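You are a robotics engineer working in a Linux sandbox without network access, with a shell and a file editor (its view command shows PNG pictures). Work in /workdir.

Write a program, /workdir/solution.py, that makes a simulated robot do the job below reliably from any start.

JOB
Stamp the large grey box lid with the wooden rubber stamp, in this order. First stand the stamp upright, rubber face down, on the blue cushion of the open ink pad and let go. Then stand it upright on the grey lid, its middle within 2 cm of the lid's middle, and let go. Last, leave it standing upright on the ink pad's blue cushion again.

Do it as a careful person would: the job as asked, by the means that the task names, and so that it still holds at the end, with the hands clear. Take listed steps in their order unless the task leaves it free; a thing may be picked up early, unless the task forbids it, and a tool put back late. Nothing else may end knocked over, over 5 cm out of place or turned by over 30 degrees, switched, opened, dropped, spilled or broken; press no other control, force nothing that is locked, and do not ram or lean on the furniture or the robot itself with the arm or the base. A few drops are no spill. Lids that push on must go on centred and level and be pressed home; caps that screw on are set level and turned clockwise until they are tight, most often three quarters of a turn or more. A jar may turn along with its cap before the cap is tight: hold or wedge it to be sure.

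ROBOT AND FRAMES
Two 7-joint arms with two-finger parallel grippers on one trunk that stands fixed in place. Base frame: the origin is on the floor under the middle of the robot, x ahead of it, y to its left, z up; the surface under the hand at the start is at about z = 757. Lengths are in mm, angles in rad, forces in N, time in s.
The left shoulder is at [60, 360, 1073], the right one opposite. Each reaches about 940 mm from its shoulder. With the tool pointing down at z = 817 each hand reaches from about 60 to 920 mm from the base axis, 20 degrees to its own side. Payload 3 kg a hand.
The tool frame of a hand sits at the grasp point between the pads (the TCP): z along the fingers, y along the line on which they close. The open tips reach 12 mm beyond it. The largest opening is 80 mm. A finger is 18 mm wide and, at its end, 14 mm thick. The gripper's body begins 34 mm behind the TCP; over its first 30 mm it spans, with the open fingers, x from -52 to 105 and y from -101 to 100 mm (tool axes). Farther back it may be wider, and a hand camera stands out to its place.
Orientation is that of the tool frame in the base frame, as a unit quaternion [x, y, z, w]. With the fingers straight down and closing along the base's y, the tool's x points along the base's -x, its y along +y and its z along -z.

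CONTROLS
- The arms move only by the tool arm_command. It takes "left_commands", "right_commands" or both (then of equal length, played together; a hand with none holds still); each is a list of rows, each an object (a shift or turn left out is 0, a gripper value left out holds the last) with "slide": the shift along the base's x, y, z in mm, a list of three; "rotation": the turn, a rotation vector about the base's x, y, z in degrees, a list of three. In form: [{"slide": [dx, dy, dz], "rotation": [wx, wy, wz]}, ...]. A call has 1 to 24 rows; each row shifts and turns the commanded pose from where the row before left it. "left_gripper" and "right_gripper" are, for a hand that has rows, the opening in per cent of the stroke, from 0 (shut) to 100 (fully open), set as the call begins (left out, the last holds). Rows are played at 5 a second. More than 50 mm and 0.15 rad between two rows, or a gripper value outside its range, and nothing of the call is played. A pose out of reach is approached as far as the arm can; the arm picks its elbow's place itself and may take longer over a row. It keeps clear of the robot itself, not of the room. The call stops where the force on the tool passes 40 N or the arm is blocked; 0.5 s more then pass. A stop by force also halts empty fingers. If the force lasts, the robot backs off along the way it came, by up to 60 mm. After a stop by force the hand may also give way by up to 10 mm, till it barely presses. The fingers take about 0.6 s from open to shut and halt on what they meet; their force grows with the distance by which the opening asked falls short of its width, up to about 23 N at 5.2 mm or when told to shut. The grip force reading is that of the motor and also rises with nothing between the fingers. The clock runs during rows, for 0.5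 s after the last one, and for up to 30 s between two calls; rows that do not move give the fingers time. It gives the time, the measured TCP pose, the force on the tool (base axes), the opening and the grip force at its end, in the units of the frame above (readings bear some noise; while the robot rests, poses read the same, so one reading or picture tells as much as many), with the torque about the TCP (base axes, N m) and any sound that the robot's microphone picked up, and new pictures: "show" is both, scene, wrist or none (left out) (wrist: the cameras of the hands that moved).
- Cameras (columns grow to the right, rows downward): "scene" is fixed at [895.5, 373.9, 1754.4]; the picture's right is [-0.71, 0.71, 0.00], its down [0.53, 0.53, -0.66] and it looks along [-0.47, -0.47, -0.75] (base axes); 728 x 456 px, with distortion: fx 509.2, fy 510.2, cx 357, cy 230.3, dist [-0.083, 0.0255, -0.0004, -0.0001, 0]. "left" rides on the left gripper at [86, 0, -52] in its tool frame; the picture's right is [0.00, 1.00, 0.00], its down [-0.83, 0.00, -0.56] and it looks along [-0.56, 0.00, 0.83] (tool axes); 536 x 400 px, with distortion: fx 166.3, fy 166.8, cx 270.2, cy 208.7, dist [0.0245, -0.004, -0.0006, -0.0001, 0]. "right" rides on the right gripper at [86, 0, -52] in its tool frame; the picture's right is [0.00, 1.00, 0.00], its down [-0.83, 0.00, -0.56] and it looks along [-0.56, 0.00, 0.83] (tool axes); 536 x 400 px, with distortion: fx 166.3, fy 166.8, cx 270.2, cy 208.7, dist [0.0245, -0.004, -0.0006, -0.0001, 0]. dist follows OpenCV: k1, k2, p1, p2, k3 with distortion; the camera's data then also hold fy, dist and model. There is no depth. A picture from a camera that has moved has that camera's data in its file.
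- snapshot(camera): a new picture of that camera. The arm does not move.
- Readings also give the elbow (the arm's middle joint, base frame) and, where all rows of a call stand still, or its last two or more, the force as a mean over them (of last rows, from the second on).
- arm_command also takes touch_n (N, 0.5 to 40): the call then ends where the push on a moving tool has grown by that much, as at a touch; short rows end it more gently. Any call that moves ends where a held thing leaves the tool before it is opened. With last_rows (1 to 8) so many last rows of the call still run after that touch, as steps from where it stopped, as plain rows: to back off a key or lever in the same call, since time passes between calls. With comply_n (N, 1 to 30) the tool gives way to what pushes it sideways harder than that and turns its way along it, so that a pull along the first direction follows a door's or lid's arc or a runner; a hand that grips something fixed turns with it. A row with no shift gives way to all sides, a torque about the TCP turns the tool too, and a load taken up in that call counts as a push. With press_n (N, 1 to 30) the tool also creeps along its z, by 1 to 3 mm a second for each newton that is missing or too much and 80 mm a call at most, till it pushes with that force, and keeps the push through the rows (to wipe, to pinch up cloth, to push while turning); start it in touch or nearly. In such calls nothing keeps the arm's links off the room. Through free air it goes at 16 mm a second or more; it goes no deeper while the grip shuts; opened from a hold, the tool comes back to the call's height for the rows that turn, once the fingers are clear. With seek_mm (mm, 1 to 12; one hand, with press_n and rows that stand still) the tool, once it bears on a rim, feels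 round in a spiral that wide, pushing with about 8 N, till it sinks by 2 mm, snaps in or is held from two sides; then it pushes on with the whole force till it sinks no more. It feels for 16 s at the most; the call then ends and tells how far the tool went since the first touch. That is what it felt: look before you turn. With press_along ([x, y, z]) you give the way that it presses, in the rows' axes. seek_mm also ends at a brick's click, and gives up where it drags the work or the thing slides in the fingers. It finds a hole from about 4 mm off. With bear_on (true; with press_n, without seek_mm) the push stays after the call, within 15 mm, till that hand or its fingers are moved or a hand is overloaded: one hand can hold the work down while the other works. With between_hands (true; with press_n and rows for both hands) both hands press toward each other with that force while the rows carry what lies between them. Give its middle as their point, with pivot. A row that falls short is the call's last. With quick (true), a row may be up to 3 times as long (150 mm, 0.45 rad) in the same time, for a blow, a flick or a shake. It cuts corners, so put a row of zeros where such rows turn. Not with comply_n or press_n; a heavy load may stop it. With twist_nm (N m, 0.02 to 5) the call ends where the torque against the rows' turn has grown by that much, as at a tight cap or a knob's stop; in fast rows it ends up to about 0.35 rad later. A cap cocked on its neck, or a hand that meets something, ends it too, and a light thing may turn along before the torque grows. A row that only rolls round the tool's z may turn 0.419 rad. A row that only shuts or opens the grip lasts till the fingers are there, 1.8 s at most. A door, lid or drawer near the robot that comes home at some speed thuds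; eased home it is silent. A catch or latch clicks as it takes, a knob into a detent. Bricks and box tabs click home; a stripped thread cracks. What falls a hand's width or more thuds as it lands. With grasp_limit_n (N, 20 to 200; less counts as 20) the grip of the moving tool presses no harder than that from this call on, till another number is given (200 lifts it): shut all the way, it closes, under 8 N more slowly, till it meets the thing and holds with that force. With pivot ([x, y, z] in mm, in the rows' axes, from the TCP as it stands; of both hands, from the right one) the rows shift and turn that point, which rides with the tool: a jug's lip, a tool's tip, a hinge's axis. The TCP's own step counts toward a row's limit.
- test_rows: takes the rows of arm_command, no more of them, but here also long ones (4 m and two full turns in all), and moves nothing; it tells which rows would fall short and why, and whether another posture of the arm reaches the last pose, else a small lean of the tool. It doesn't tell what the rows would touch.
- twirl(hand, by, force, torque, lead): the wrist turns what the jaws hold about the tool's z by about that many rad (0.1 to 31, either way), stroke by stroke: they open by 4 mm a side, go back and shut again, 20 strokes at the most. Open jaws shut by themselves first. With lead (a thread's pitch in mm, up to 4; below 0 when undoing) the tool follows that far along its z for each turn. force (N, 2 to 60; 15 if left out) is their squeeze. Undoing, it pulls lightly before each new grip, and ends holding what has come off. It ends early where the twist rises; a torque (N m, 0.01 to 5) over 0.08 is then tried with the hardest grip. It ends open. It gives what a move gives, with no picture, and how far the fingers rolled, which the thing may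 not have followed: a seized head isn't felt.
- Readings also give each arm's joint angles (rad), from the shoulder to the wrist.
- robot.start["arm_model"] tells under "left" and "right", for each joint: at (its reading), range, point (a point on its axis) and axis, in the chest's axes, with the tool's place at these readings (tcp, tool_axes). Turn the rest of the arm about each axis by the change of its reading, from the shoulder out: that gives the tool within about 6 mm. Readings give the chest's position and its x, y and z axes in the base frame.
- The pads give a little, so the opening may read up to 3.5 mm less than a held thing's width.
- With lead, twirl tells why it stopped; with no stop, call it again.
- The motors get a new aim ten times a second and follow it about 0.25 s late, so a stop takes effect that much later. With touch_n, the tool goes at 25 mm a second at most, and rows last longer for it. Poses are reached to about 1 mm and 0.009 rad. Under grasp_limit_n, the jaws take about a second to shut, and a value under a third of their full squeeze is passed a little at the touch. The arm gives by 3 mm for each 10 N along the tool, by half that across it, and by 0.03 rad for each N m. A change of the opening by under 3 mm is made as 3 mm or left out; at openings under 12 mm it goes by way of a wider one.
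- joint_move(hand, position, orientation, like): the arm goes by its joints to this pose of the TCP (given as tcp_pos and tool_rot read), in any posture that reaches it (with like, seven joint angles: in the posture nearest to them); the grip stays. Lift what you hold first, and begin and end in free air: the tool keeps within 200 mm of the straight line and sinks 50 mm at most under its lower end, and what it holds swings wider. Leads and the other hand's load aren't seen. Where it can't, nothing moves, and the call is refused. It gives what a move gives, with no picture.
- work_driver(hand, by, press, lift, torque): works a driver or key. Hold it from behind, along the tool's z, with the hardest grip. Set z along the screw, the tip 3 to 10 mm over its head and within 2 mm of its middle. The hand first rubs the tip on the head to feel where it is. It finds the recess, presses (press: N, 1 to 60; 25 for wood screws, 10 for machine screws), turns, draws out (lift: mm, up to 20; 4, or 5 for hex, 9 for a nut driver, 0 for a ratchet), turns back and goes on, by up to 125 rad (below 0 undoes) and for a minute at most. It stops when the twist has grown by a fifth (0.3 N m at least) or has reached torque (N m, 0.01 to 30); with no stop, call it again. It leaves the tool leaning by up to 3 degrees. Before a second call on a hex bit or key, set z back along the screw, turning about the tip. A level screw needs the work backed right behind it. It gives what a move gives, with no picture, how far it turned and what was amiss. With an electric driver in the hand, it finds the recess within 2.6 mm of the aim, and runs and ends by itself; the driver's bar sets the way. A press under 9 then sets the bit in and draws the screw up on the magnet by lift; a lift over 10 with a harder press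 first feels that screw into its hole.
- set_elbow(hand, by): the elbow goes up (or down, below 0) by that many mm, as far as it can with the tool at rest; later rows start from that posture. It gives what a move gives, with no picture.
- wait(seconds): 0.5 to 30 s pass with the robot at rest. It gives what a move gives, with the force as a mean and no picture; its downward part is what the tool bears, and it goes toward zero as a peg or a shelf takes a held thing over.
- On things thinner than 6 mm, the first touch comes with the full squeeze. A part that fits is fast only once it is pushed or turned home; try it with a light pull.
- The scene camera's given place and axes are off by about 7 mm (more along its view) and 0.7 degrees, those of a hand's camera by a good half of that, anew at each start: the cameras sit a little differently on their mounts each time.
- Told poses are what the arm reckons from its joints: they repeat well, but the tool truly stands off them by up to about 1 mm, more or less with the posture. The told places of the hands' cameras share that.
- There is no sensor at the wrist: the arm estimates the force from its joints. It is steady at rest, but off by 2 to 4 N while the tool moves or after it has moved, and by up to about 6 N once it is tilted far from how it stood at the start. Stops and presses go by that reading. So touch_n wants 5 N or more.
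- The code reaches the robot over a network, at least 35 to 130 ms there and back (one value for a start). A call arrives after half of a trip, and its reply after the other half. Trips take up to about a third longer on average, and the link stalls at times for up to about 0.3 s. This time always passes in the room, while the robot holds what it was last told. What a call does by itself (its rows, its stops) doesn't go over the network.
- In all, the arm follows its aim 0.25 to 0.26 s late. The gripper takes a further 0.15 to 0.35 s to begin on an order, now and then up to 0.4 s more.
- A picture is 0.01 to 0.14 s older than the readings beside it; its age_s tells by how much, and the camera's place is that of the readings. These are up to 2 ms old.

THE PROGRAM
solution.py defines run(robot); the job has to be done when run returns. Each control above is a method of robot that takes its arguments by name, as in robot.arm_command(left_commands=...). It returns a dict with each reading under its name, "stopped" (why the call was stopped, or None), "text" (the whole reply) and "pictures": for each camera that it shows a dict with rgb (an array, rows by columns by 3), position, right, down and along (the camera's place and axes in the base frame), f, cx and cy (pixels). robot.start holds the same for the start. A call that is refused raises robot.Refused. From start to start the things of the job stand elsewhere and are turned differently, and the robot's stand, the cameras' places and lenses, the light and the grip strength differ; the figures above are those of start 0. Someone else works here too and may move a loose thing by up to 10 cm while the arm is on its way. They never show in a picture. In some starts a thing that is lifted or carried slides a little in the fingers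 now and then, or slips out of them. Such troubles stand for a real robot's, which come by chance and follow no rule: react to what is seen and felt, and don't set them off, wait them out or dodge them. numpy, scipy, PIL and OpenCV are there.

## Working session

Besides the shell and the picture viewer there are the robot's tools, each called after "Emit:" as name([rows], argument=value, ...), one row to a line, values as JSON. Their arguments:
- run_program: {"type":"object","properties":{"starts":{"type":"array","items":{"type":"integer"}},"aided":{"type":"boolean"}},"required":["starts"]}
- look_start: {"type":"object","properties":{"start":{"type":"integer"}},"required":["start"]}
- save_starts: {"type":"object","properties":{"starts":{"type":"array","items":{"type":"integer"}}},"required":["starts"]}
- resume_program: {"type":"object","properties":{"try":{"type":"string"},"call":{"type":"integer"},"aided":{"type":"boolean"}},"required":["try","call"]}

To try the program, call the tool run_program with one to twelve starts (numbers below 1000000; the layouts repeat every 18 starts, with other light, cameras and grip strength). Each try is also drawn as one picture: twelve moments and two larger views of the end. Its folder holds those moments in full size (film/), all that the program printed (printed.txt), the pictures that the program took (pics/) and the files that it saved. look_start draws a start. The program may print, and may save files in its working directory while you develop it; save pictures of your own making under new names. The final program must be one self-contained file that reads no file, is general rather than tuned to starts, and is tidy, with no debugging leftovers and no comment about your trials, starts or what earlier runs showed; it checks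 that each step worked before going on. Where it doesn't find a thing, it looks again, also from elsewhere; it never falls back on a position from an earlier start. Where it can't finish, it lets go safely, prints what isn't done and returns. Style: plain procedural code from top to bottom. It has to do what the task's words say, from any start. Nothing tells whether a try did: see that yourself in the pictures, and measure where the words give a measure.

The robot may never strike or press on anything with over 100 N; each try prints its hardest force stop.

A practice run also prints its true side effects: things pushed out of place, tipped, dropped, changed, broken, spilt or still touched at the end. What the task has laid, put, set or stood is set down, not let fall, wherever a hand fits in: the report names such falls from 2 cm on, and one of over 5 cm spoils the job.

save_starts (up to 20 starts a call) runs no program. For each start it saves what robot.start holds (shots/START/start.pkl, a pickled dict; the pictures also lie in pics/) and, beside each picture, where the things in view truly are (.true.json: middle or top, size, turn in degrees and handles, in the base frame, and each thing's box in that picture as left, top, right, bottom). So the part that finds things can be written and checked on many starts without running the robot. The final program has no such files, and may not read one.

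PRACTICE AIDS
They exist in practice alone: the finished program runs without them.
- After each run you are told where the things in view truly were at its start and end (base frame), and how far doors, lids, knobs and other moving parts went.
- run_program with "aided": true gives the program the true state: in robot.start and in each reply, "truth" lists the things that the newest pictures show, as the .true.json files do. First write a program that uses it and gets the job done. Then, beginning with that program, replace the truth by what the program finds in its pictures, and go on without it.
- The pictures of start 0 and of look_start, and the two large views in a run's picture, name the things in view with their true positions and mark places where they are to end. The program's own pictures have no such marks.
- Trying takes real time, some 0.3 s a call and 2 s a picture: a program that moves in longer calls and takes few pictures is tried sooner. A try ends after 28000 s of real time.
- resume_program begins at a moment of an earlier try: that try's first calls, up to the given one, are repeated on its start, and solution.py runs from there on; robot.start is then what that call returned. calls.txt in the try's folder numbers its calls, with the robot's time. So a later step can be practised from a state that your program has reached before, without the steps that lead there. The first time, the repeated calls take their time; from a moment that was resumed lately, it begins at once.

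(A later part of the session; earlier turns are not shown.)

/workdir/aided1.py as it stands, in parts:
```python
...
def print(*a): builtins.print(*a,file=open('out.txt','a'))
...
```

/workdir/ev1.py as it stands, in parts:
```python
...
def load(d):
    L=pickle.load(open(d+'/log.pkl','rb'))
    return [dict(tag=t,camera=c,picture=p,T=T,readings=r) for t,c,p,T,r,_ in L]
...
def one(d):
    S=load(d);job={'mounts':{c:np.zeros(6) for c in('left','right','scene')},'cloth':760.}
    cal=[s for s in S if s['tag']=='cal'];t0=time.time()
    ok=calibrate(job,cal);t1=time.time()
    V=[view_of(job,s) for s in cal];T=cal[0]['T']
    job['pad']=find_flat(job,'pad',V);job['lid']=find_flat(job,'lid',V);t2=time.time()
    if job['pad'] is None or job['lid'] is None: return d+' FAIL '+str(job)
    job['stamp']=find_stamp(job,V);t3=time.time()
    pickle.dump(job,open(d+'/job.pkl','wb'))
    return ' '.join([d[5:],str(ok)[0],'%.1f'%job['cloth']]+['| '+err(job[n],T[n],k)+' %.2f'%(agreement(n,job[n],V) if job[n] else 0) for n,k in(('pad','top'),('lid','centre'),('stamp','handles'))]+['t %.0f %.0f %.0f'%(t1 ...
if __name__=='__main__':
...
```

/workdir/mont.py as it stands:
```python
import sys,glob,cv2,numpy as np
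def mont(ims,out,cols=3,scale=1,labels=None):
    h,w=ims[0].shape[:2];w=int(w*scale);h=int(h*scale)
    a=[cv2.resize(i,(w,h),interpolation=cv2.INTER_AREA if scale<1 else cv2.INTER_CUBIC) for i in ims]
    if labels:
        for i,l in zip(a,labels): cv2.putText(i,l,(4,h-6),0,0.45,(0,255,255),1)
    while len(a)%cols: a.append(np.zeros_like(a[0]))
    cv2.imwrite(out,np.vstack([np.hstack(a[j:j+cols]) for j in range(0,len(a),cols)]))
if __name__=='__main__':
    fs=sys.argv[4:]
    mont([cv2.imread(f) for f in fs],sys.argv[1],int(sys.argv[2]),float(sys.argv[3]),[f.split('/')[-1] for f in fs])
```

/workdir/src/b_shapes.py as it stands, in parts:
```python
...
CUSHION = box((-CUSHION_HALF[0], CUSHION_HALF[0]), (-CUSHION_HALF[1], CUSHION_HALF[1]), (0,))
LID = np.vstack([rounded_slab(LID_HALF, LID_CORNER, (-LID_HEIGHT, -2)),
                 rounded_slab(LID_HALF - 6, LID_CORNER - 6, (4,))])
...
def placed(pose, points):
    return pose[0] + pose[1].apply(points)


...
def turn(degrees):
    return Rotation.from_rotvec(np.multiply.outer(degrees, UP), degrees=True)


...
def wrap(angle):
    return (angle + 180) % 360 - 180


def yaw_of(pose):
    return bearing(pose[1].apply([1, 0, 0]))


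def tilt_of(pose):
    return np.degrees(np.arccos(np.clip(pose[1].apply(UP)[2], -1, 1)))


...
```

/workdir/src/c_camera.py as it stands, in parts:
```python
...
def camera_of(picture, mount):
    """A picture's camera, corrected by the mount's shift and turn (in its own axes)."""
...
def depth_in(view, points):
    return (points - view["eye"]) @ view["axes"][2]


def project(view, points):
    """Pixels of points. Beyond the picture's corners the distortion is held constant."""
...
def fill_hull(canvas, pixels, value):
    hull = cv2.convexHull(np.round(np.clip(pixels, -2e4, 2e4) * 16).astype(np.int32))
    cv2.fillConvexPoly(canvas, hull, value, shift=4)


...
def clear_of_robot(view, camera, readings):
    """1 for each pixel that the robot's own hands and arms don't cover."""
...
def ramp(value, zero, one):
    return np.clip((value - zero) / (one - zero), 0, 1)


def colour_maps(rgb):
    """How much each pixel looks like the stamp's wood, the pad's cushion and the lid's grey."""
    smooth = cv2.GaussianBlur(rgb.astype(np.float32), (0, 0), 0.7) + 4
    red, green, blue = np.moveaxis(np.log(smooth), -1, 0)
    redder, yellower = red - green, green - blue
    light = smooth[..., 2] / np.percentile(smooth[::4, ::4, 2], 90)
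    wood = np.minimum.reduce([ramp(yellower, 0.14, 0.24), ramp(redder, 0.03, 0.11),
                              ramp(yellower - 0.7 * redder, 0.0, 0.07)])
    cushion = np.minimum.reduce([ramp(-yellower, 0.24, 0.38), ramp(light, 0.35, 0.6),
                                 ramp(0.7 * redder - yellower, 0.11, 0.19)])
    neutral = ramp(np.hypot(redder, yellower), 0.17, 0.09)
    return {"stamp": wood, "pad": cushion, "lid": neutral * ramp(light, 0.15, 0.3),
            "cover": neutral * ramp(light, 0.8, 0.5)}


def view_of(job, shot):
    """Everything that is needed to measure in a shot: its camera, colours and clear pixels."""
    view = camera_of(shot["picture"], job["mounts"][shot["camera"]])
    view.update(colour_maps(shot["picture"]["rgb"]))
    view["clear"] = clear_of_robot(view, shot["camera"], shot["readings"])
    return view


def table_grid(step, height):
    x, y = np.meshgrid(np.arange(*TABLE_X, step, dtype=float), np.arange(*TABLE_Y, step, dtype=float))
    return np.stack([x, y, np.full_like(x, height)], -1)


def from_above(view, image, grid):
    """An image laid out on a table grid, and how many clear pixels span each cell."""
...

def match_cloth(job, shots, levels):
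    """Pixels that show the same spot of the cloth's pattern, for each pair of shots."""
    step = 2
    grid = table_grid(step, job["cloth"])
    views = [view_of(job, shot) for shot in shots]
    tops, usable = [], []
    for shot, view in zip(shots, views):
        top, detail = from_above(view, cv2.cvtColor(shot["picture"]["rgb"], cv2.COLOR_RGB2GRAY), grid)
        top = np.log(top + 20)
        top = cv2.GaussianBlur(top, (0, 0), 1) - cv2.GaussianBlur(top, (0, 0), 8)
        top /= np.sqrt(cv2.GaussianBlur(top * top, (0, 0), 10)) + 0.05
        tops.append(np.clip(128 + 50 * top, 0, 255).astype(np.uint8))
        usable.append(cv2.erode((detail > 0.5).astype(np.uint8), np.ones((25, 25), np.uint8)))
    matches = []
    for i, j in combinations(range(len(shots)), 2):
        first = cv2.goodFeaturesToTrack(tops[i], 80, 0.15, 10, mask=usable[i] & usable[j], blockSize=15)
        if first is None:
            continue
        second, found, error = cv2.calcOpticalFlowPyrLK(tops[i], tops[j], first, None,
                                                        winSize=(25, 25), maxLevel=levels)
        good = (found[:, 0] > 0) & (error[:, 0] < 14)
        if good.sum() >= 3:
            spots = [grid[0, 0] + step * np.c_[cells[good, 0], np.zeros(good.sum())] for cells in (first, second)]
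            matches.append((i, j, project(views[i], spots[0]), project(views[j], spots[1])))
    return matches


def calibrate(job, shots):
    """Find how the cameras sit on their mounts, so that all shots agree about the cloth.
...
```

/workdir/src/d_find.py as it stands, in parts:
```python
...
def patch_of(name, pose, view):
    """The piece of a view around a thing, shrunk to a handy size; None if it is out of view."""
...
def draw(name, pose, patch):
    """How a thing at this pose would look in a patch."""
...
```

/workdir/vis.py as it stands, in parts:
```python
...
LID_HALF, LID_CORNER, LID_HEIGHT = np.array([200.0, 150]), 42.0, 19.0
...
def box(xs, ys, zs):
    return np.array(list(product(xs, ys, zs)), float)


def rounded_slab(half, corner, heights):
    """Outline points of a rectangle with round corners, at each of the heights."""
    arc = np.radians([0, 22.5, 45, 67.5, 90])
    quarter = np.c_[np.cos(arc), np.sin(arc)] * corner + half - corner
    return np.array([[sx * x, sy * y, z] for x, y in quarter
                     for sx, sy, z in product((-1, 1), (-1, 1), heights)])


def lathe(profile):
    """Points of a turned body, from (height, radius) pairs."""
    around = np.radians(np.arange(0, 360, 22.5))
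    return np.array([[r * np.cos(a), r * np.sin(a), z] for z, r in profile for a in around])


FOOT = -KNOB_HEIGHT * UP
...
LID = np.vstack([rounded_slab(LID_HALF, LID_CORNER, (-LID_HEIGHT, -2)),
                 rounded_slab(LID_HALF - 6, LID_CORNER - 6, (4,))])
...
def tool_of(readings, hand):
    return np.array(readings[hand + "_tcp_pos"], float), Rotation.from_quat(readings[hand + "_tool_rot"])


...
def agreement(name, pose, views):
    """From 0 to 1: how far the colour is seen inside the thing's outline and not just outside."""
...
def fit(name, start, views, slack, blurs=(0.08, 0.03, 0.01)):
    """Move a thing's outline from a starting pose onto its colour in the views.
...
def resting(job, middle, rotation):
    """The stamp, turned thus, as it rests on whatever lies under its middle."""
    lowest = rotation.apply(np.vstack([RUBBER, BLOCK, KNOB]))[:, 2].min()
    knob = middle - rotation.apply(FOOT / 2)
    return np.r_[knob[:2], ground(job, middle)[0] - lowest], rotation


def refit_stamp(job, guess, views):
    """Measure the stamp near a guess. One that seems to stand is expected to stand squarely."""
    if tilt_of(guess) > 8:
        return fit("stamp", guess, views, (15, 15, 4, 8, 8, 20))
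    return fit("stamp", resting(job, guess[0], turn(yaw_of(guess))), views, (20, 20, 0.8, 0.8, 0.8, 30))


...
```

View /workdir/pics/lid_dbg2.png

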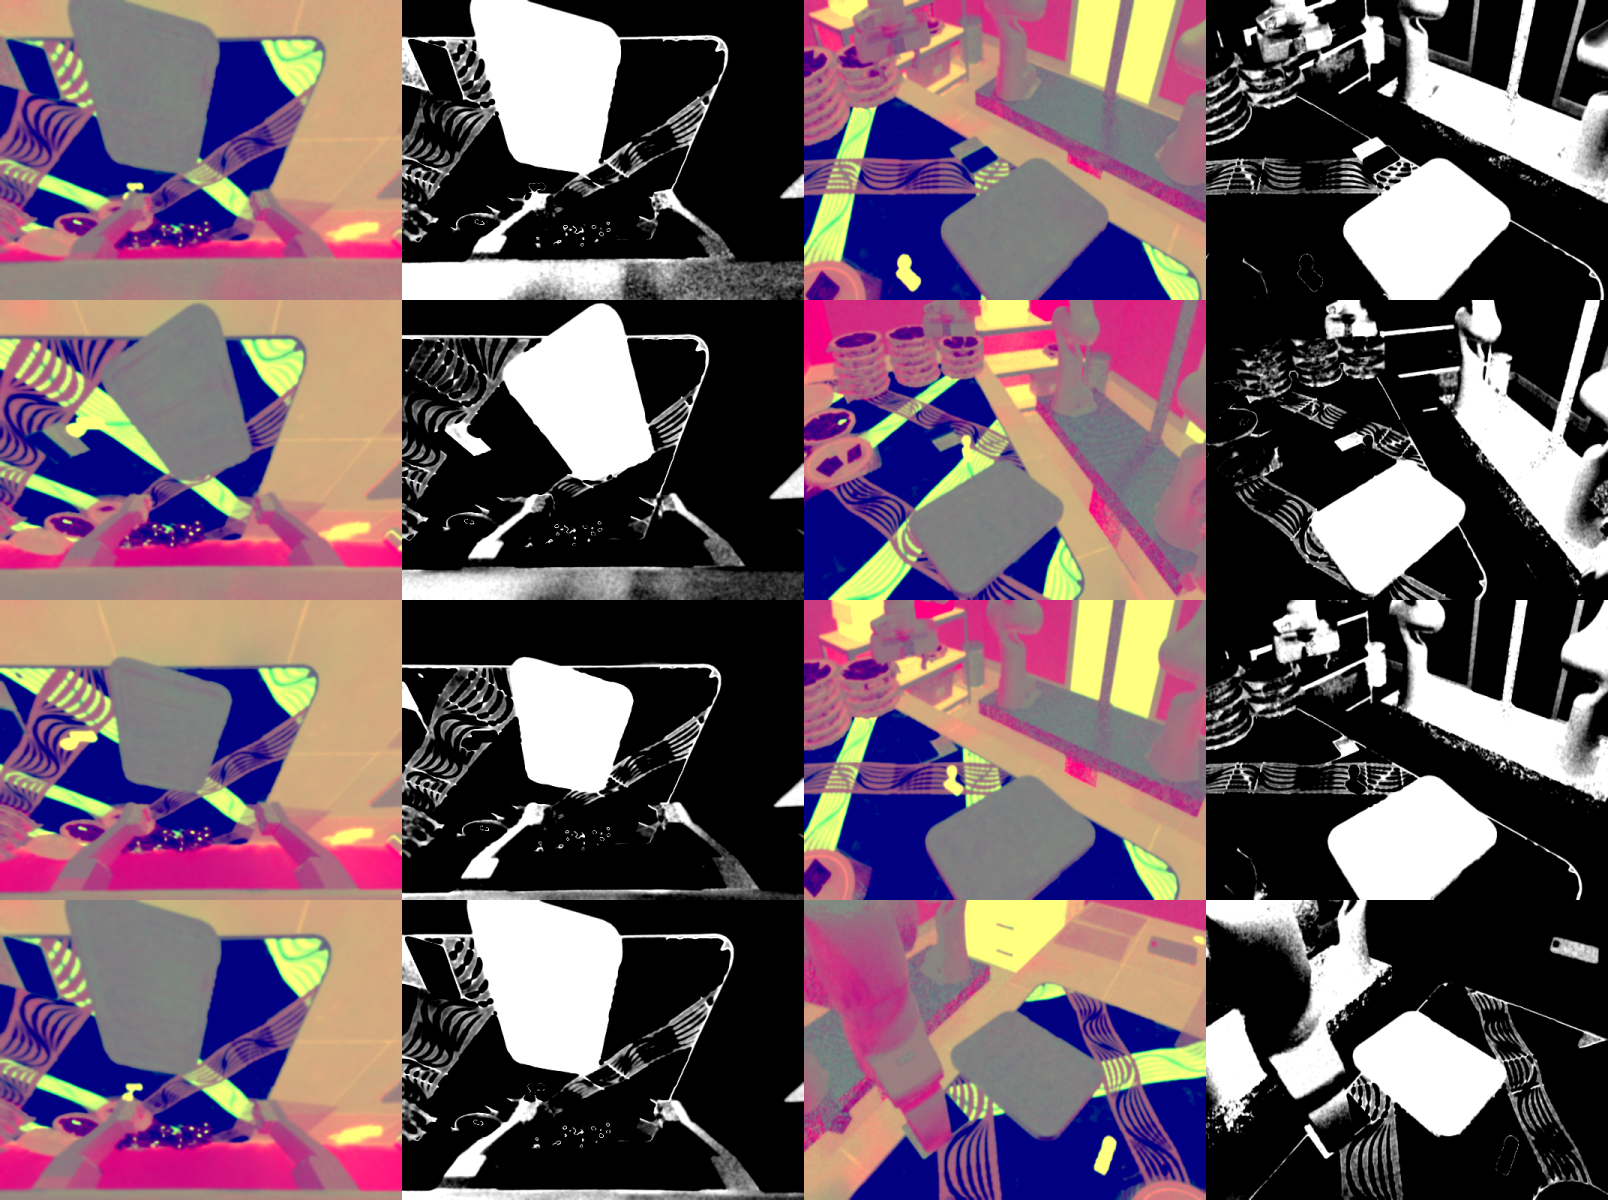

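```bash
cd /workdir && cat > dbg_lid.py <<'E'
from ev1 import *
def chroma(rgb,s=1.2):
    l=np.log(cv2.GaussianBlur(rgb.astype(np.float32),(0,0),s)+4)
    return np.stack([l[...,0]-l[...,1],l[...,1]-l[...,2]],-1),l
for d in ['runs/005_start13','runs/005_start22','runs/004_start2']:
    S=load(d);job=pickle.load(open(d+'/job.pkl','rb'))
    for cam in ('left','right','scene'):
      out=d[5:]+cam
      for s in S:
        if s['camera']!=cam: continue
        T=s['T']['lid'];pose=(np.r_[T['centre'][:2],779],turn(T['yaw']))
        v=view_of(job,s);c,l=chroma(s['picture']['rgb'])
        g=placed(pose,box(np.arange(-170,171,10),np.arange(-120,121,10),(0,)))
        px=project(v,g).astype(np.float32)[None];ok=(cv2.remap(v['clear'],px,None,cv2.INTER_NEAREST)[0]>0)&(depth_in(v,g)>20)
        if ok.sum()<50: continue
        out+=' | %s %.2f %.2f L%.0f'%(s['tag'],*np.median(cv2.remap(c,px,None,cv2.INTER_NEAREST)[0][ok],0),np.exp(np.median(cv2.remap(l,px,None,cv2.INTER_NEAREST)[0][ok][:,1])))
      print(out)
E
python3 dbg_lid.py
```

```text
005_start13left | cal 0.02 -0.06 L139 | cal 0.02 -0.06 L160 | cal 0.01 -0.05 L155 | cal 0.01 -0.06 L151 | hover 0.02 -0.06 L161 | hover 0.02 -0.06 L152 | hover 0.01 -0.05 L140 | hover 0.01 -0.06 L162
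005_start13right | cal -0.11 -0.08 L177 | cal -0.11 -0.08 L170 | cal -0.11 -0.08 L156 | app90 -0.11 -0.08 L159 | app35 -0.12 -0.08 L195 | lifted -0.12 -0.08 L180 | hover -0.11 -0.08 L165 | back -0.10 -0.09 L178 | app90 -0.11 -0.08 L176 | app35 -0.11 -0.08 L185 | app0 -0.11 -0.07 L183 | lifted -0.11 -0.08 L166 | hover -0.11 -0.08 L164 | back -0.11 -0.09 L160 | app90 -0.11 -0.08 L165 | app35 -0.11 -0.08 L177 | app0 -0.12 -0.07 L180 | lifted -0.11 -0.08 L179 | hover -0.11 -0.08 L141 | back -0.11 -0.08 L161 | app90 -0.11 -0.08 L164 | app35 -0.11 -0.08 L151 | app0 -0.11 -0.08 L142 | lifted -0.11 -0.08 L141 | hover -0.11 -0.08 L162 | back -0.10 -0.09 L171 | fallen -0.11 -0.08 L172 | fallen -0.10 -0.08 L163 | fallen -0.10 -0.09 L170
005_start13scene | cal -0.01 -0.03 L198 | hover -0.01 -0.03 L187 | hover -0.01 -0.03 L187 | hover -0.01 -0.03 L186 | hover -0.01 -0.03 L188 | fallen -0.01 -0.03 L188
005_start22left | cal 0.01 0.08 L149 | cal 0.01 0.08 L150 | cal 0.00 0.08 L144 | cal 0.00 0.08 L134 | hover 0.00 0.08 L159 | hover 0.00 0.08 L156 | hover -0.00 0.09 L124 | hover 0.00 0.08 L154 | hover 0.00 0.08 L141
005_start22right | cal -0.03 0.02 L142 | cal -0.03 0.03 L163 | cal -0.03 0.03 L159 | app90 -0.03 0.02 L152 | app35 -0.03 0.03 L160 | app0 -0.03 0.03 L167 | lifted -0.03 0.03 L147 | app90 -0.03 0.03 L149 | hover -0.03 0.04 L133 | back -0.03 0.03 L143 | app90 -0.03 0.03 L134 | app35 -0.03 0.03 L130 | app0 -0.03 0.04 L125 | lifted -0.03 0.04 L124 | back -0.03 0.03 L151 | app90 -0.03 0.03 L156 | app35 -0.04 0.03 L157 | app0 -0.04 0.04 L162 | lifted -0.04 0.03 L172 | back -0.04 0.03 L151
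005_start22scene | cal 0.03 0.06 L141 | hover 0.03 0.06 L141 | hover 0.03 0.06 L141 | hover 0.02 0.07 L119 | hover 0.03 0.06 L141 | hover 0.03 0.06 L141
004_start2left | cal -0.07 -0.02 L197 | cal -0.07 -0.02 L185 | cal -0.07 -0.02 L181 | cal -0.07 -0.02 L178 | hover -0.07 -0.02 L172 | hover -0.07 -0.01 L159 | back -0.07 -0.02 L178 | app90 -0.07 -0.02 L171 | app35 -0.08 -0.02 L155 | app0 -0.08 -0.01 L147 | lifted -0.08 -0.01 L141 | back -0.08 -0.02 L176
004_start2right | cal -0.02 -0.03 L153 | cal -0.02 -0.02 L163 | cal -0.02 -0.02 L154 | cal -0.02 -0.02 L159 | hover -0.02 -0.02 L172 | back -0.02 -0.02 L172 | hover -0.03 -0.02 L133 | hover -0.02 -0.02 L160
004_start2scene | cal 0.01 0.00 L175 | hover 0.01 0.00 L176 | hover 0.00 0.01 L157 | hover 0.01 0.00 L171
```

```bash
cd /workdir && python3 - <<'E'
import re
s=open('src/c_camera.py').read()
a=s.index('def colour_maps');b=s.index('def table_grid')
s=s[:a]+'''def tints_of(rgb):
    """For each pixel, how much redder than green and how much greener than blue it is (as logarithms)."""
    return -np.diff(np.log(cv2.GaussianBlur(rgb.astype(np.float32), (0, 0), 0.7) + 4))


def colour_maps(rgb, cast):
    """How much each pixel looks like the stamp's wood, the pad's cushion, the lid and the pad's cover."""
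    redder, yellower = np.moveaxis(tints_of(rgb) - np.float32(cast), -1, 0)
    blue = cv2.GaussianBlur(rgb[..., 2].astype(np.float32), (0, 0), 0.7) + 4
    light = blue / np.percentile(blue[::4, ::4], 90)
    wood = np.minimum.reduce([ramp(yellower, 0.16, 0.26), ramp(redder, 0.04, 0.12),
                              ramp(yellower - 0.7 * redder, 0.01, 0.08)])
    cushion = np.minimum.reduce([ramp(-yellower, 0.22, 0.36), ramp(light, 0.35, 0.6),
                                 ramp(0.7 * redder - yellower, 0.10, 0.18)])
    colourful = np.hypot(redder, yellower)
    return {"stamp": wood, "pad": cushion, "lid": ramp(colourful, 0.085, 0.04) * ramp(light, 0.15, 0.3),
            "cover": ramp(colourful, 0.15, 0.08) * ramp(light, 0.8, 0.5)}


def view_of(job, shot):
    """Everything that is needed to measure in a shot: its camera, colours and clear pixels."""
    view = camera_of(shot["picture"], job["mounts"][shot["camera"]])
    view.update(colour_maps(shot["picture"]["rgb"], job["casts"][shot["camera"]]))
    view["clear"] = clear_of_robot(view, shot["camera"], shot["readings"])
    return view


'''+s[b:]
a=s.index('def match_cloth')
s=s[:a]+'''def balance_colours(job, shots):
    """Find each camera's colour cast: the commonest pale tint on the table is the lid's grey."""
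    grid = table_grid(6, job["cloth"])[25:-25, 30:-20]
    edges = np.linspace(-0.2, 0.2, 81)
    counts = {camera: np.zeros((80, 80)) for camera in job["casts"]}
    for shot in shots:
        tints, detail = from_above(view_of(job, shot), tints_of(shot["picture"]["rgb"]), grid)
        counts[shot["camera"]] += np.histogram2d(*tints[detail > 0].T, bins=(edges, edges))[0]
    for camera, count in counts.items():
        if count.any():
            peak = np.unravel_index(cv2.GaussianBlur(count, (0, 0), 1.5).argmax(), count.shape)
            job["casts"][camera] = (edges[:-1] + edges[1:])[list(peak)] / 2


'''+s[a:]
open('src/c_camera.py','w').write(s)
s=open('ev1.py').read()
s=s.replace("'cloth':760.}","'cloth':760.,'casts':{c:np.zeros(2) for c in('left','right','scene')}}").replace("ok=calibrate(job,cal);","ok=calibrate(job,cal);balance_colours(job,cal);").replace("['t %.0f","[' '.join('%.2f'%x for c in job['casts'].values() for x in c),'t %.0f")
open('ev1.py','w').write(s)
E
cat src/[a-d]_*.py > vis.py && OMP_NUM_THREADS=1 python3 ev1.py
```

```text
004_start0 T 760.3 |   1.1  -0.3   0.3 y   0.7 0.72 |   1.3  -0.2   7.3 y   0.4 0.85 |   0.5  -0.6  -0.1 y  -0.7 0.82 -0.04 -0.03 -0.05 -0.01 -0.02 -0.01 t 2 1 5
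004_start1 T 759.9 |  -0.3   0.4  -0.1 y  -0.6 0.92 |   0.2  -1.9   6.9 y   0.8 0.81 |   0.2   0.1  -0.7 y  -2.8 0.71 -0.02 -0.03 -0.04 -0.04 -0.06 -0.05 t 2 1 6
004_start10 T 760.0 |  -0.1  -0.1  -0.0 y   0.2 0.92 |  -1.6   3.2   7.0 y   0.7 0.85 |  -0.7  -1.0  -1.0 y  -0.2 0.82 -0.02 0.02 0.01 0.03 -0.01 0.00 t 1 1 7
004_start11 T 760.1 |   2.0   0.6   0.1 y  -1.0 0.81 |  -2.2   4.3   7.1 y   0.1 0.81 |   1.1   0.1   0.1 y  -0.6 0.79 -0.01 -0.01 0.01 0.01 0.01 -0.02 t 2 1 5
004_start2 T 759.9 |   0.4   2.1  -0.1 y   0.0 0.89 |   0.7   1.5   6.9 y   0.7 0.80 |  -0.4   1.0  -0.9 y  -0.6 0.77 -0.07 -0.02 -0.02 -0.02 0.01 0.00 t 2 1 7
004_start3 T 759.8 |  -1.2  -0.9  -0.2 y   0.5 0.87 |   0.9   3.6   6.8 y  -0.3 0.87 |   0.1  -0.8  -1.2 y   1.5 0.70 0.03 -0.00 -0.01 0.00 0.03 0.00 t 2 1 5
004_start4 T 759.9 |  -2.3   2.5  -0.1 y  -0.0 0.85 |   1.7   3.6   6.9 y  -0.6 0.86 |  -1.4   0.8  -1.2 y   1.1 0.74 -0.01 -0.06 -0.05 -0.10 -0.01 -0.06 t 2 1 6
004_start5 T 760.3 |  -0.1   0.6   0.3 y   0.4 0.82 |   1.4   5.9   7.3 y   0.7 0.84 |   0.1   0.1  -0.6 y   0.3 0.82 0.01 -0.02 0.00 -0.01 -0.02 -0.01 t 2 1 6
004_start6 T 759.9 |  -0.1  -0.9  -0.1 y   0.1 0.85 |   2.8   2.8   6.9 y   1.8 0.85 |   0.3  -2.1  -0.9 y  -1.0 0.80 -0.02 0.01 -0.01 0.02 -0.03 -0.00 t 2 1 5
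004_start7 T 759.9 |   0.8   0.2  -0.1 y  -0.1 0.92 |   1.1   6.0   6.9 y   1.9 0.85 |   0.6  -0.2  -0.8 y  -0.4 0.76 -0.04 0.00 -0.02 0.01 0.01 0.01 t 2 1 5
004_start8 T 760.0 |   1.3   1.6   0.0 y   0.3 0.86 |   0.3   1.0   7.0 y  -1.0 0.80 |   0.6   0.0  -0.4 y  -0.1 0.81 -0.00 -0.00 -0.03 -0.04 0.01 -0.01 t 2 1 6
004_start9 T 760.4 |   0.5   0.1   0.4 y  -0.0 0.87 |   1.0  -1.0   7.4 y   0.3 0.81 |   0.3  -0.1  -0.2 y   1.8 0.79 0.01 0.02 0.03 0.03 -0.00 -0.01 t 2 1 5
005_start12 T 760.4 |   0.1   0.2   0.4 y  -0.1 0.81 |  -2.8  -1.2   7.4 y  -0.7 0.82 |   0.3  -0.2   0.2 y  -0.7 0.87 0.00 -0.04 -0.04 -0.05 -0.04 -0.05 t 2 1 5
005_start13 T 760.1 |  -0.2  -0.4   0.1 y   0.0 0.76 |   0.1   2.9   7.1 y  -0.1 0.78 |   0.2  -0.0  -0.6 y  -0.1 0.80 0.02 -0.06 -0.11 -0.08 -0.01 -0.03 t 1 1 6
005_start14 T 759.8 |  -0.1   0.5  -0.2 y   0.4 0.86 |   0.9  -1.3   6.8 y   1.1 0.82 |  -0.0  -0.5  -0.5 y  -1.4 0.82 -0.04 -0.05 -0.01 -0.01 -0.00 -0.02 t 2 1 5
005_start15 T 760.5 |  -0.4  -0.1   0.5 y  -0.4 0.86 |   1.6   4.6   7.5 y   1.0 0.87 |   0.8  -0.1  -0.2 y   0.8 0.76 -0.01 -0.01 -0.02 0.01 -0.01 -0.02 t 2 1 5
005_start16 T 760.4 |   1.2   0.9   0.4 y  -0.4 0.94 |  -0.1   3.5   7.4 y  -0.1 0.86 |   1.0  -0.4  -0.6 y   2.0 0.75 0.05 0.04 0.01 0.02 0.03 0.03 t 2 1 6
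005_start17 T 760.1 |  -1.1   0.9   0.1 y   0.3 0.82 |   3.5   3.1   7.1 y  -0.7 0.88 |   0.0  -0.2  -0.9 y   2.3 0.75 0.06 0.04 0.03 0.04 0.01 0.01 t 2 1 6
005_start18 T 760.0 |   0.3   0.1   0.0 y   1.1 0.68 |   0.7   2.2   7.0 y   0.4 0.85 |   0.3  -0.6  -0.5 y  -0.9 0.83 -0.02 -0.05 -0.06 -0.06 -0.01 -0.04 t 1 1 5
005_start19 T 760.2 |  -0.7  -0.6   0.2 y  -0.5 0.92 |   0.3  -1.5   7.2 y   0.7 0.81 |   1.4  -1.3  -0.6 y   1.9 0.73 -0.00 -0.02 -0.03 -0.04 0.00 -0.03 t 1 1 6
005_start20 T 759.7 |   0.7   1.4  -0.3 y   0.0 0.90 |  -0.0   1.9   6.7 y   0.6 0.81 |   0.4   0.3  -0.9 y  -0.1 0.80 0.03 0.02 -0.00 0.01 0.04 0.03 t 2 1 5
005_start21 T 760.5 |  -0.4  -0.8   0.5 y   0.3 0.86 |   2.2   3.4   7.5 y  -0.3 0.87 |   1.0  -1.7  -0.0 y  -1.9 0.72 0.04 0.01 0.04 0.02 0.07 0.02 t 1 1 4
005_start22 T 759.8 |   0.5   2.2  -0.2 y   0.1 0.85 |   2.3   4.4   6.8 y  -0.3 0.85 |  -0.1   0.5  -1.1 y   0.4 0.75 0.00 0.08 -0.03 0.03 0.03 0.06 t 2 1 5
005_start23 T 760.1 |  -1.2   0.2   0.1 y   0.4 0.82 |   0.2   5.7   7.1 y   0.6 0.85 |  -0.5  -0.6  -1.0 y  -0.0 0.84 -0.02 -0.04 0.01 0.01 0.00 -0.02 t 1 1 5
006_start13 T 760.2 |  -0.0  -0.2   0.2 y   0.2 0.76 |  -0.3   2.7   7.2 y  -0.1 0.79 |   0.1   0.1  -0.8 y  -0.0 0.79 0.02 -0.06 -0.11 -0.08 -0.01 -0.03 t 1 1 5
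006_start14 T 759.8 |  -0.4   0.4  -0.2 y   0.1 0.85 |   1.0  -1.3   6.8 y   1.1 0.82 |  -0.1  -0.5  -0.6 y  -0.8 0.83 -0.04 -0.05 -0.01 -0.01 -0.00 -0.02 t 1 1 5
006_start16 T 760.3 |   1.2   1.2   0.3 y  -0.5 0.94 |   0.2   3.6   7.3 y  -0.1 0.86 |   1.4  -0.9  -0.8 y   1.9 0.75 0.05 0.04 0.01 0.02 0.03 0.03 t 1 1 5
006_start19 T 759.8 |  -0.7  -0.7  -0.2 y  -0.6 0.92 |   0.3  -1.5   6.8 y   0.8 0.81 |   1.6  -1.7  -0.9 y   2.1 0.73 -0.00 -0.02 -0.03 -0.04 0.00 -0.03 t 1 1 5
006_start20 T 759.7 |   0.8   1.4  -0.3 y   0.1 0.90 |  -0.1   1.8   6.7 y   0.6 0.81 |   0.4   0.2  -0.9 y  -0.0 0.79 0.03 0.02 -0.00 0.01 0.04 0.03 t 1 1 5
006_start22 T 759.6 |   1.2   2.1  -0.4 y  -0.1 0.85 |   2.6   4.2   6.6 y  -0.2 0.85 |   0.1   0.0  -1.1 y   0.4 0.75 0.00 0.08 -0.03 0.03 0.03 0.06 t 1 1 5
006_start4 T 759.9 |  -2.5   2.6  -0.1 y  -0.0 0.85 |   1.7   3.5   6.9 y  -0.5 0.85 |  -1.3   0.6  -1.2 y   1.3 0.75 -0.01 -0.06 -0.05 -0.10 -0.01 -0.06 t 1 1 5
```

```bash
cd /workdir && cat > dbg_lid.py <<'E'
from ev1 import *
from mont import mont
ims=[]
for d in ['runs/004_start7']:
    S=load(d);job=pickle.load(open(d+'/job.pkl','rb'))
    cal=[s for s in S if s['tag']=='cal'];T=cal[0]['T']['lid'];pose=(np.r_[T['centre'][:2],779],turn(T['yaw']))
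    print(T)
    for s in cal:
        v=view_of(job,s)
        m=np.zeros(v['lid'].shape,np.uint8);fill_hull(m,project(v,placed(pose,LID)),255)
        ims.append(cv2.resize(np.dstack([(v['clear']*100).astype(np.uint8),(v['lid']*255).astype(np.uint8),m]),(536,400)))
mont(ims,'pics/lid_dbg3.png',3,1)
E
python3 dbg_lid.py
```

```text
{'name': 'box lid', 'centre': [704.0, 261.0, 772.0], 'size': [400.0, 300.0, 24.0], 'yaw': 76.0, 'tilt': 0, 'foot_top_z': [760.0, 783.0]}
```

View /workdir/pics/lid_dbg3.png

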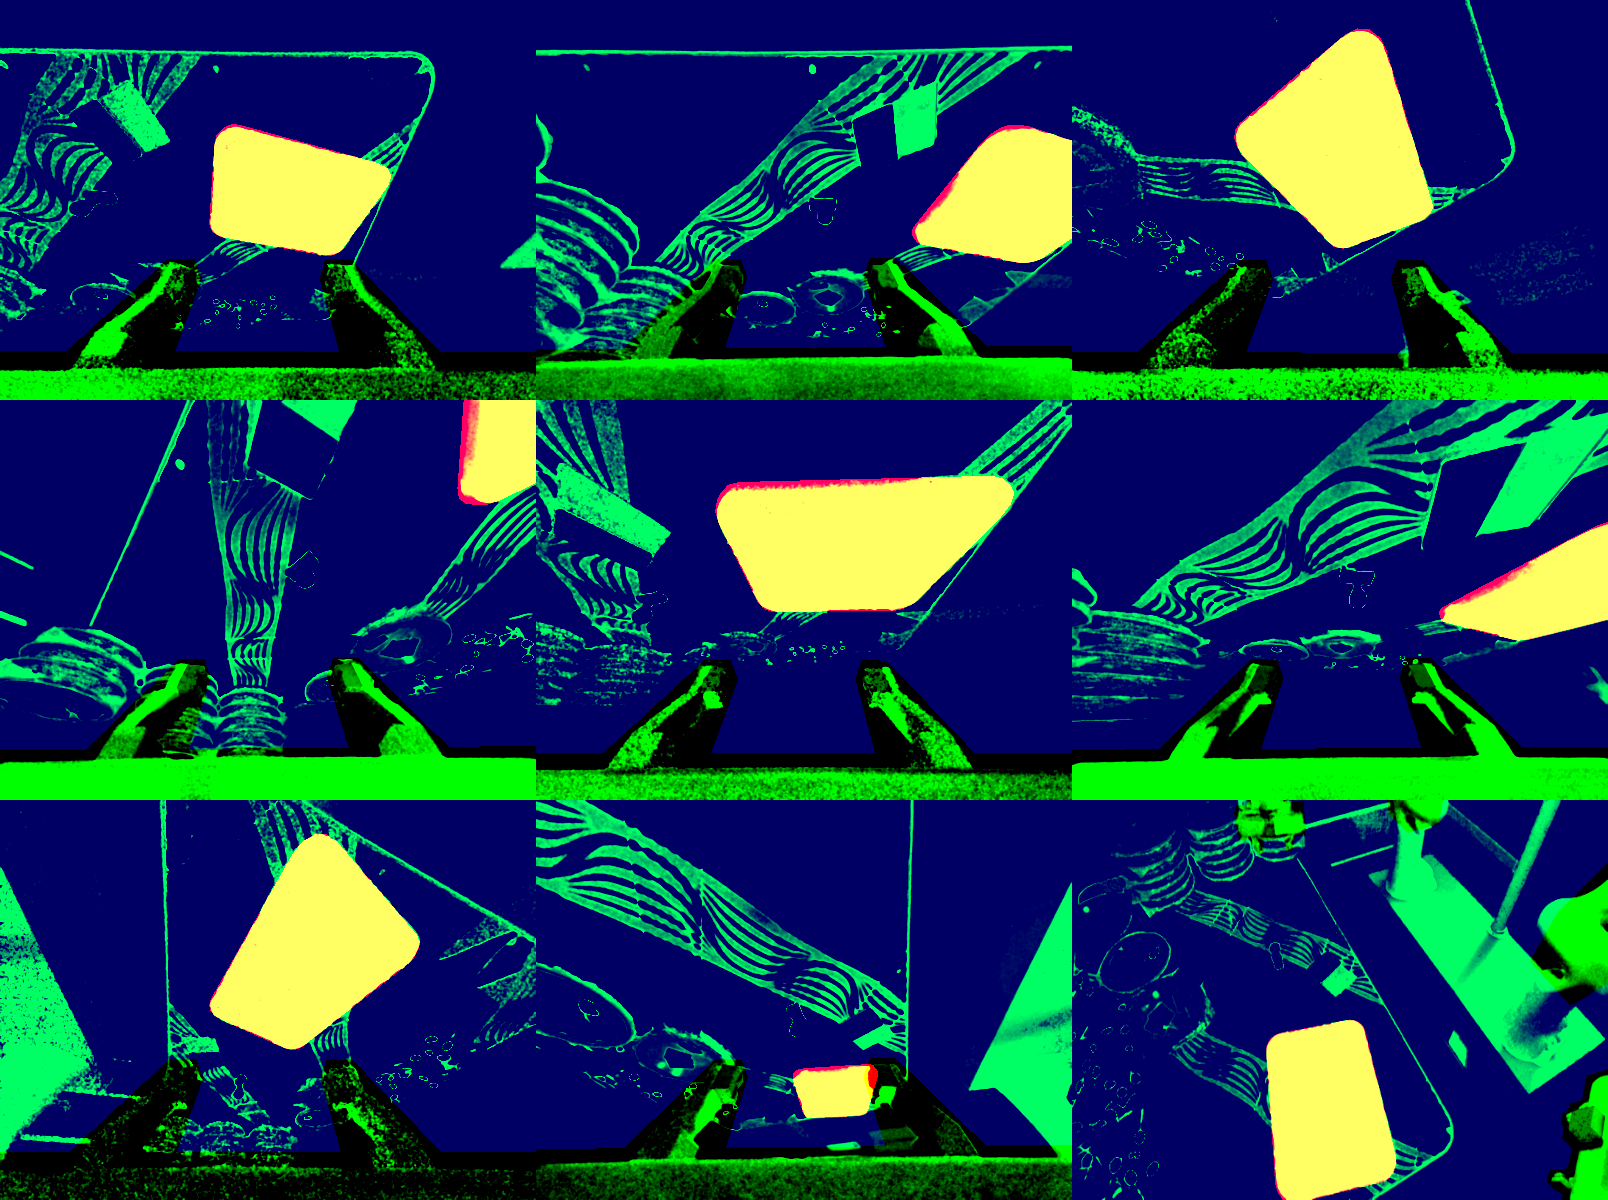

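```bash
cd /workdir && cat > dbg_lid.py <<'E'
from ev1 import *
import vis
P=[(-19,-2,0,6),(-8,-2,0,6),(-3,-2,0,6),(-8,-2,1.5,6),(-3,0,1.5,5),(-12,-2,2,7)]
def one(d):
    S=load(d);job=pickle.load(open(d+'/job.pkl','rb'))
    cal=[s for s in S if s['tag']=='cal'];T=cal[0]['T']['lid'];V=[view_of(job,s) for s in cal];o=[]
    for lo,hi,a,b in P:
        vis.LID=np.vstack([rounded_slab(LID_HALF-a, LID_CORNER, (lo,hi)),rounded_slab(LID_HALF - b, LID_CORNER - b, (4,))])
        p=fit('lid',job['lid'],V,(20,20,0,0,0,10),blurs=(.03,.01));o.append(np.r_[p[0][:2]-T['centre'][:2],agreement('lid',p,V)])
    return o
R=np.array(Pool(2).map(one,sorted(glob.glob('runs/00[45]_*'))))
for i,p in enumerate(P): print(p,R[:,i].mean(0).round(2),R[:,i].std(0).round(2),np.linalg.norm(R[:,i,:2],axis=1).max().round(1))
E
OMP_NUM_THREADS=1 python3 dbg_lid.py
```

```text
(-19, -2, 0, 6) [0.69 2.38 0.84] [1.41 2.41 0.03] 6.1
(-8, -2, 0, 6) [-0.18 -0.45  0.84] [0.82 1.65 0.03] 4.1
(-3, -2, 0, 6) [-0.5  -1.65  0.82] [0.86 1.54 0.03] 5.5
(-8, -2, 1.5, 6) [-0.83 -1.03  0.83] [0.77 1.48 0.03] 4.4
(-3, 0, 1.5, 5) [-1.02 -2.08  0.82] [0.84 1.38 0.03] 5.7
(-12, -2, 2, 7) [-0.74 -0.24  0.83] [0.87 1.59 0.03] 3.7
```

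```bash
cd /workdir && sed -i 's/(-LID_HEIGHT, -2))/(-10, -2))/' src/b_shapes.py && cat src/[a-d]_*.py > vis.py && cat > ev2.py <<'E'
from ev1 import *
def tpose(T):
    k=np.array(T['handles'][0]);return k,turn(T['yaw'])
def one(d):
    S=load(d);job=pickle.load(open(d+'/job.pkl','rb'));o=[];rng=np.random.default_rng(0)
    for s in S:
        if not s['tag'] in('app90','app35','app0','back'): continue
        T=s['T']['stamp']
        if T['tilt']>3: continue
        t=tpose(T);v=[view_of(job,s)];t0=time.time()
        g=(t[0]+np.r_[rng.normal(0,3,2),0],turn(rng.normal(0,5))*t[1])
        p=refit_stamp(job,g,v);tool=tool_of(s['readings'],s['camera'])
        e=turn(-yaw_of(tool)).apply(p[0]-t[0])
        o.append((s['tag'],d,np.r_[e,wrap(yaw_of(p)-T['yaw']),tilt_of(p),agreement('stamp',p,v),agreement('stamp',t,v),time.time()-t0]))
    return o
if __name__=='__main__':
    R=sum(Pool(2).map(one,sorted(glob.glob('runs/00[456]_*'))),[])
    np.set_printoptions(suppress=True,precision=2,linewidth=150)
    for tag in('app90','app35','app0','back'):
        A=np.array([r[2] for r in R if r[0]==tag]);print(tag,len(A),'\n mean',A.mean(0),'\n std ',A.std(0),'\n min ',A.min(0),'\n max ',A.max(0))
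        print([(r[1][5:],r[2]) for r in R if r[0]==tag and (r[2][5]<.6 or abs(r[2][3])>8)][:6])
E
OMP_NUM_THREADS=1 python3 ev1.py >/dev/null; OMP_NUM_THREADS=1 python3 ev2.py
```

```text
app90 93 
 mean [-2.05 -0.26 -2.74 -0.1   1.18  0.89  0.84  0.04] 
 std  [1.84 0.93 0.85 2.23 0.7  0.02 0.04 0.01] 
 min  [-8.97 -3.23 -4.86 -5.45  0.22  0.79  0.7   0.03] 
 max  [ 0.8   2.93 -0.6   5.77  3.14  0.93  0.91  0.08]
[]
app35 93 
 mean [-4.15 -0.28 -3.72 -0.12  1.63  0.9   0.84  0.05] 
 std  [1.52 0.85 1.18 1.54 0.83 0.02 0.03 0.01] 
 min  [-8.52 -2.7  -5.8  -4.82  0.26  0.82  0.75  0.04] 
 max  [-1.41  2.36 -0.81  4.39  3.7   0.94  0.91  0.09]
[]
app0 93 
 mean [-4.97 -0.35 -3.46 -0.22  1.61  0.9   0.82  0.06] 
 std  [1.44 0.91 1.03 1.26 0.83 0.02 0.04 0.01] 
 min  [-9.59 -2.77 -5.71 -4.59  0.18  0.77  0.66  0.04] 
 max  [-1.84  2.5  -0.2   2.54  3.58  0.93  0.89  0.1 ]
[]
back 87 
 mean [-2.14 -0.24 -2.7   0.02  1.14  0.88  0.84  0.04] 
 std  [1.74 0.79 0.84 2.43 0.64 0.02 0.03 0.01] 
 min  [-8.35 -2.44 -4.89 -5.77  0.12  0.84  0.76  0.02] 
 max  [ 1.16  1.62 -0.89  5.31  2.85  0.93  0.91  0.06]
[]
```

```bash
cd /workdir && cat > dbg2.py <<'E'
from ev2 import *
from mont import mont
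def overlay(name,pose,s,v,size=260):
    p=patch_of(name,pose,v)
    if p is None: return [np.zeros((size,size,3),np.uint8)]*2
    lo=p['low'];hi=np.round(lo+p['size']/p['zoom']).astype(int)
    rgb=s['picture']['rgb'][lo[1]:hi[1],lo[0]:hi[0],::-1]
    m=(np.dstack([p['clear']*.4,p['seen'],draw(name,pose,p)])*255).astype(np.uint8)
    return [cv2.resize(x,(size,size),interpolation=cv2.INTER_CUBIC) for x in(rgb,m)]
if __name__=='__main__':
  ims=[]
  for d in ['runs/004_start7','runs/005_start13','runs/004_start3','runs/006_start22','runs/005_start17']:
    S=load(d);job=pickle.load(open(d+'/job.pkl','rb'))
    A=[s for s in S if s['tag'] in('app90','app35','app0')]
    for s in (A[0],A[4],A[5]):
        ims+=overlay('stamp',tpose(s['T']['stamp']),s,view_of(job,s))
  mont(ims,'pics/st_dbg.png',6,1)
E
python3 dbg2.py
```

```text
Traceback (most recent call last):
  File "/workdir/dbg2.py", line 15, in <module>
    for s in (A[0],A[4],A[5]):
                   ~^^^
IndexError: list index out of range
```

View /workdir/pics/st_dbg.png

```text
The path /workdir/pics/st_dbg.png does not exist. Please provide a valid path.
```

```bash
cd /workdir && sed -i 's/(A\[0\],A\[4\],A\[5\])/(A[0],A[-2],A[-1])/' dbg2.py && python3 dbg2.py
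```

```text
(no output)
```

View /workdir/pics/st_dbg.png

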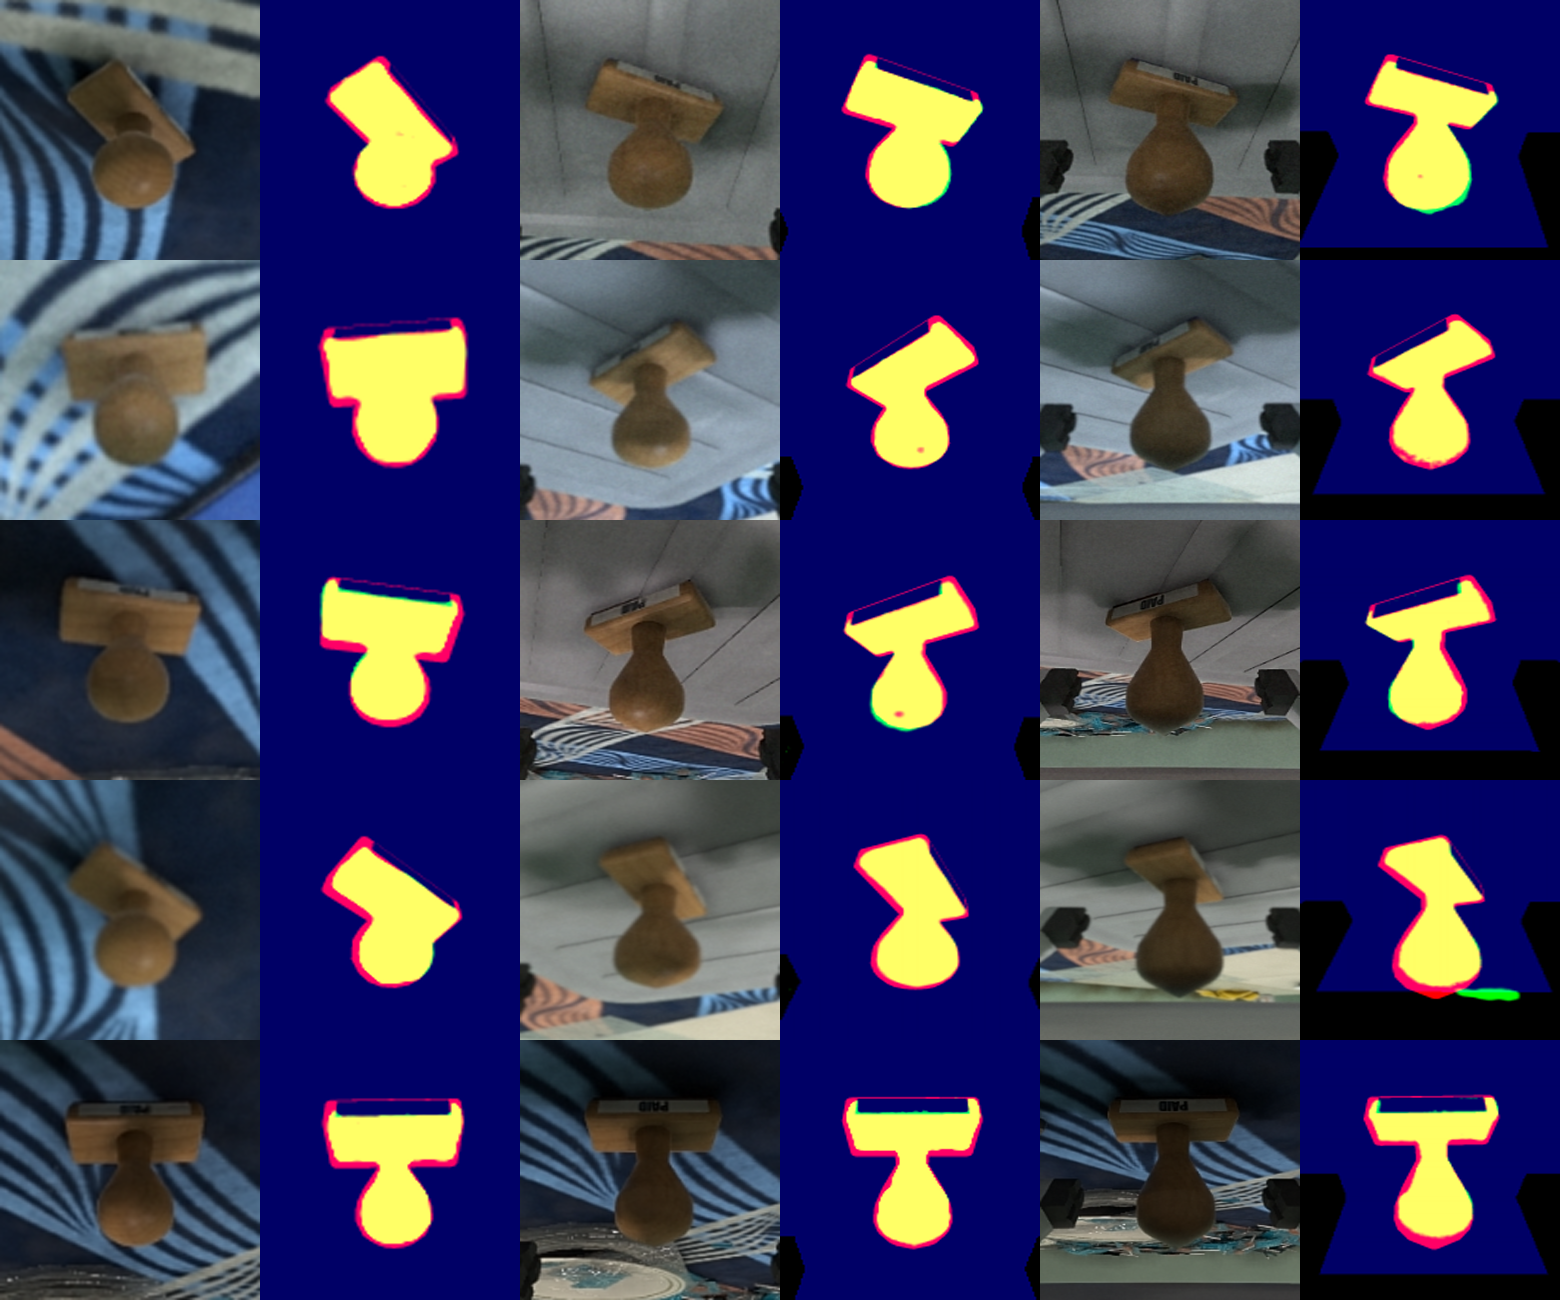

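```bash
cd /workdir && cat > shape2.py <<'E'
from ev2 import *
import vis
D=[]
for d in sorted(glob.glob('runs/00[45]_*')):
    S=load(d);job=pickle.load(open(d+'/job.pkl','rb'))
    for s in S:
        if s['tag'] in('app35','app0') and s['T']['stamp']['tilt']<2:
            v=view_of(job,s);t=tpose(s['T']['stamp']);t=resting(job,t[0],t[1]);D.append([t,v,patch_of('stamp',t,v)])
def setm(x):
    vis.BLOCK=rounded_slab(x[0:2],x[2],x[3:5])+FOOT
    vis.LABEL=box((-x[5],x[5]),(-x[1],),x[6:8])+FOOT
    vis.NECK=lathe([(x[4],x[8]),(34,x[9])])+FOOT
    vis.KNOB=lathe([(34,x[9]),(52,x[10]),(58,x[11]),(64,x[12]),(70,x[13]),(74,x[14]),(x[15],1)])+FOOT
x0=np.array([31,16,3,3.5,17.5,25,4.5,15.5,8.5,7.1,13.3,15.2,15.4,13.6,9.5,77.5])
def res(x):
    setm(x);return np.concatenate([cv2.GaussianBlur((draw('stamp',t,p)-p['seen'])*p['clear'],(0,0),1.5).ravel() for t,v,p in D]+[(x-x0)*3])
x=x0.copy()
for it in range(5):
    r=res(x);J=np.array([(res(x+e*.4)-res(x-e*.4))/.8 for e in np.eye(len(x))]);x=x+np.linalg.solve(J@J.T,-J@r);print(round(r@r),x.round(1),flush=True)
    if it in(1,3):
        setm(x)
        for e in D: e[0]=fit('stamp',e[0],[e[1]],(.3,.3,0,0,0,2),blurs=(.02,))
E
OMP_NUM_THREADS=1 python3 shape2.py
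```

```text
33314 [29.9 14.8  2.4  4.9 16.  26.   4.9 14.3  8.6  5.8 12.2 14.7 14.8 12.7
  7.6 76.3]
12445 [29.8 14.4  2.7  6.6 15.4 25.7  6.5 13.7  9.   5.6 12.6 14.5 14.7 12.4
  6.4 75.3]
5312 [29.9 14.3  2.8  7.  15.3 25.3  6.9 13.7  8.8  5.8 12.2 14.6 14.7 12.3
  6.  74.9]
5148 [29.9 14.3  2.9  7.1 15.3 25.2  6.8 13.7  9.   5.7 12.1 14.5 14.7 12.3
  5.9 74.9]
4538 [30.  14.3  2.9  7.1 15.3 25.2  6.3 13.7  8.9  5.7 12.1 14.5 14.7 12.3
  5.9 74.9]
```

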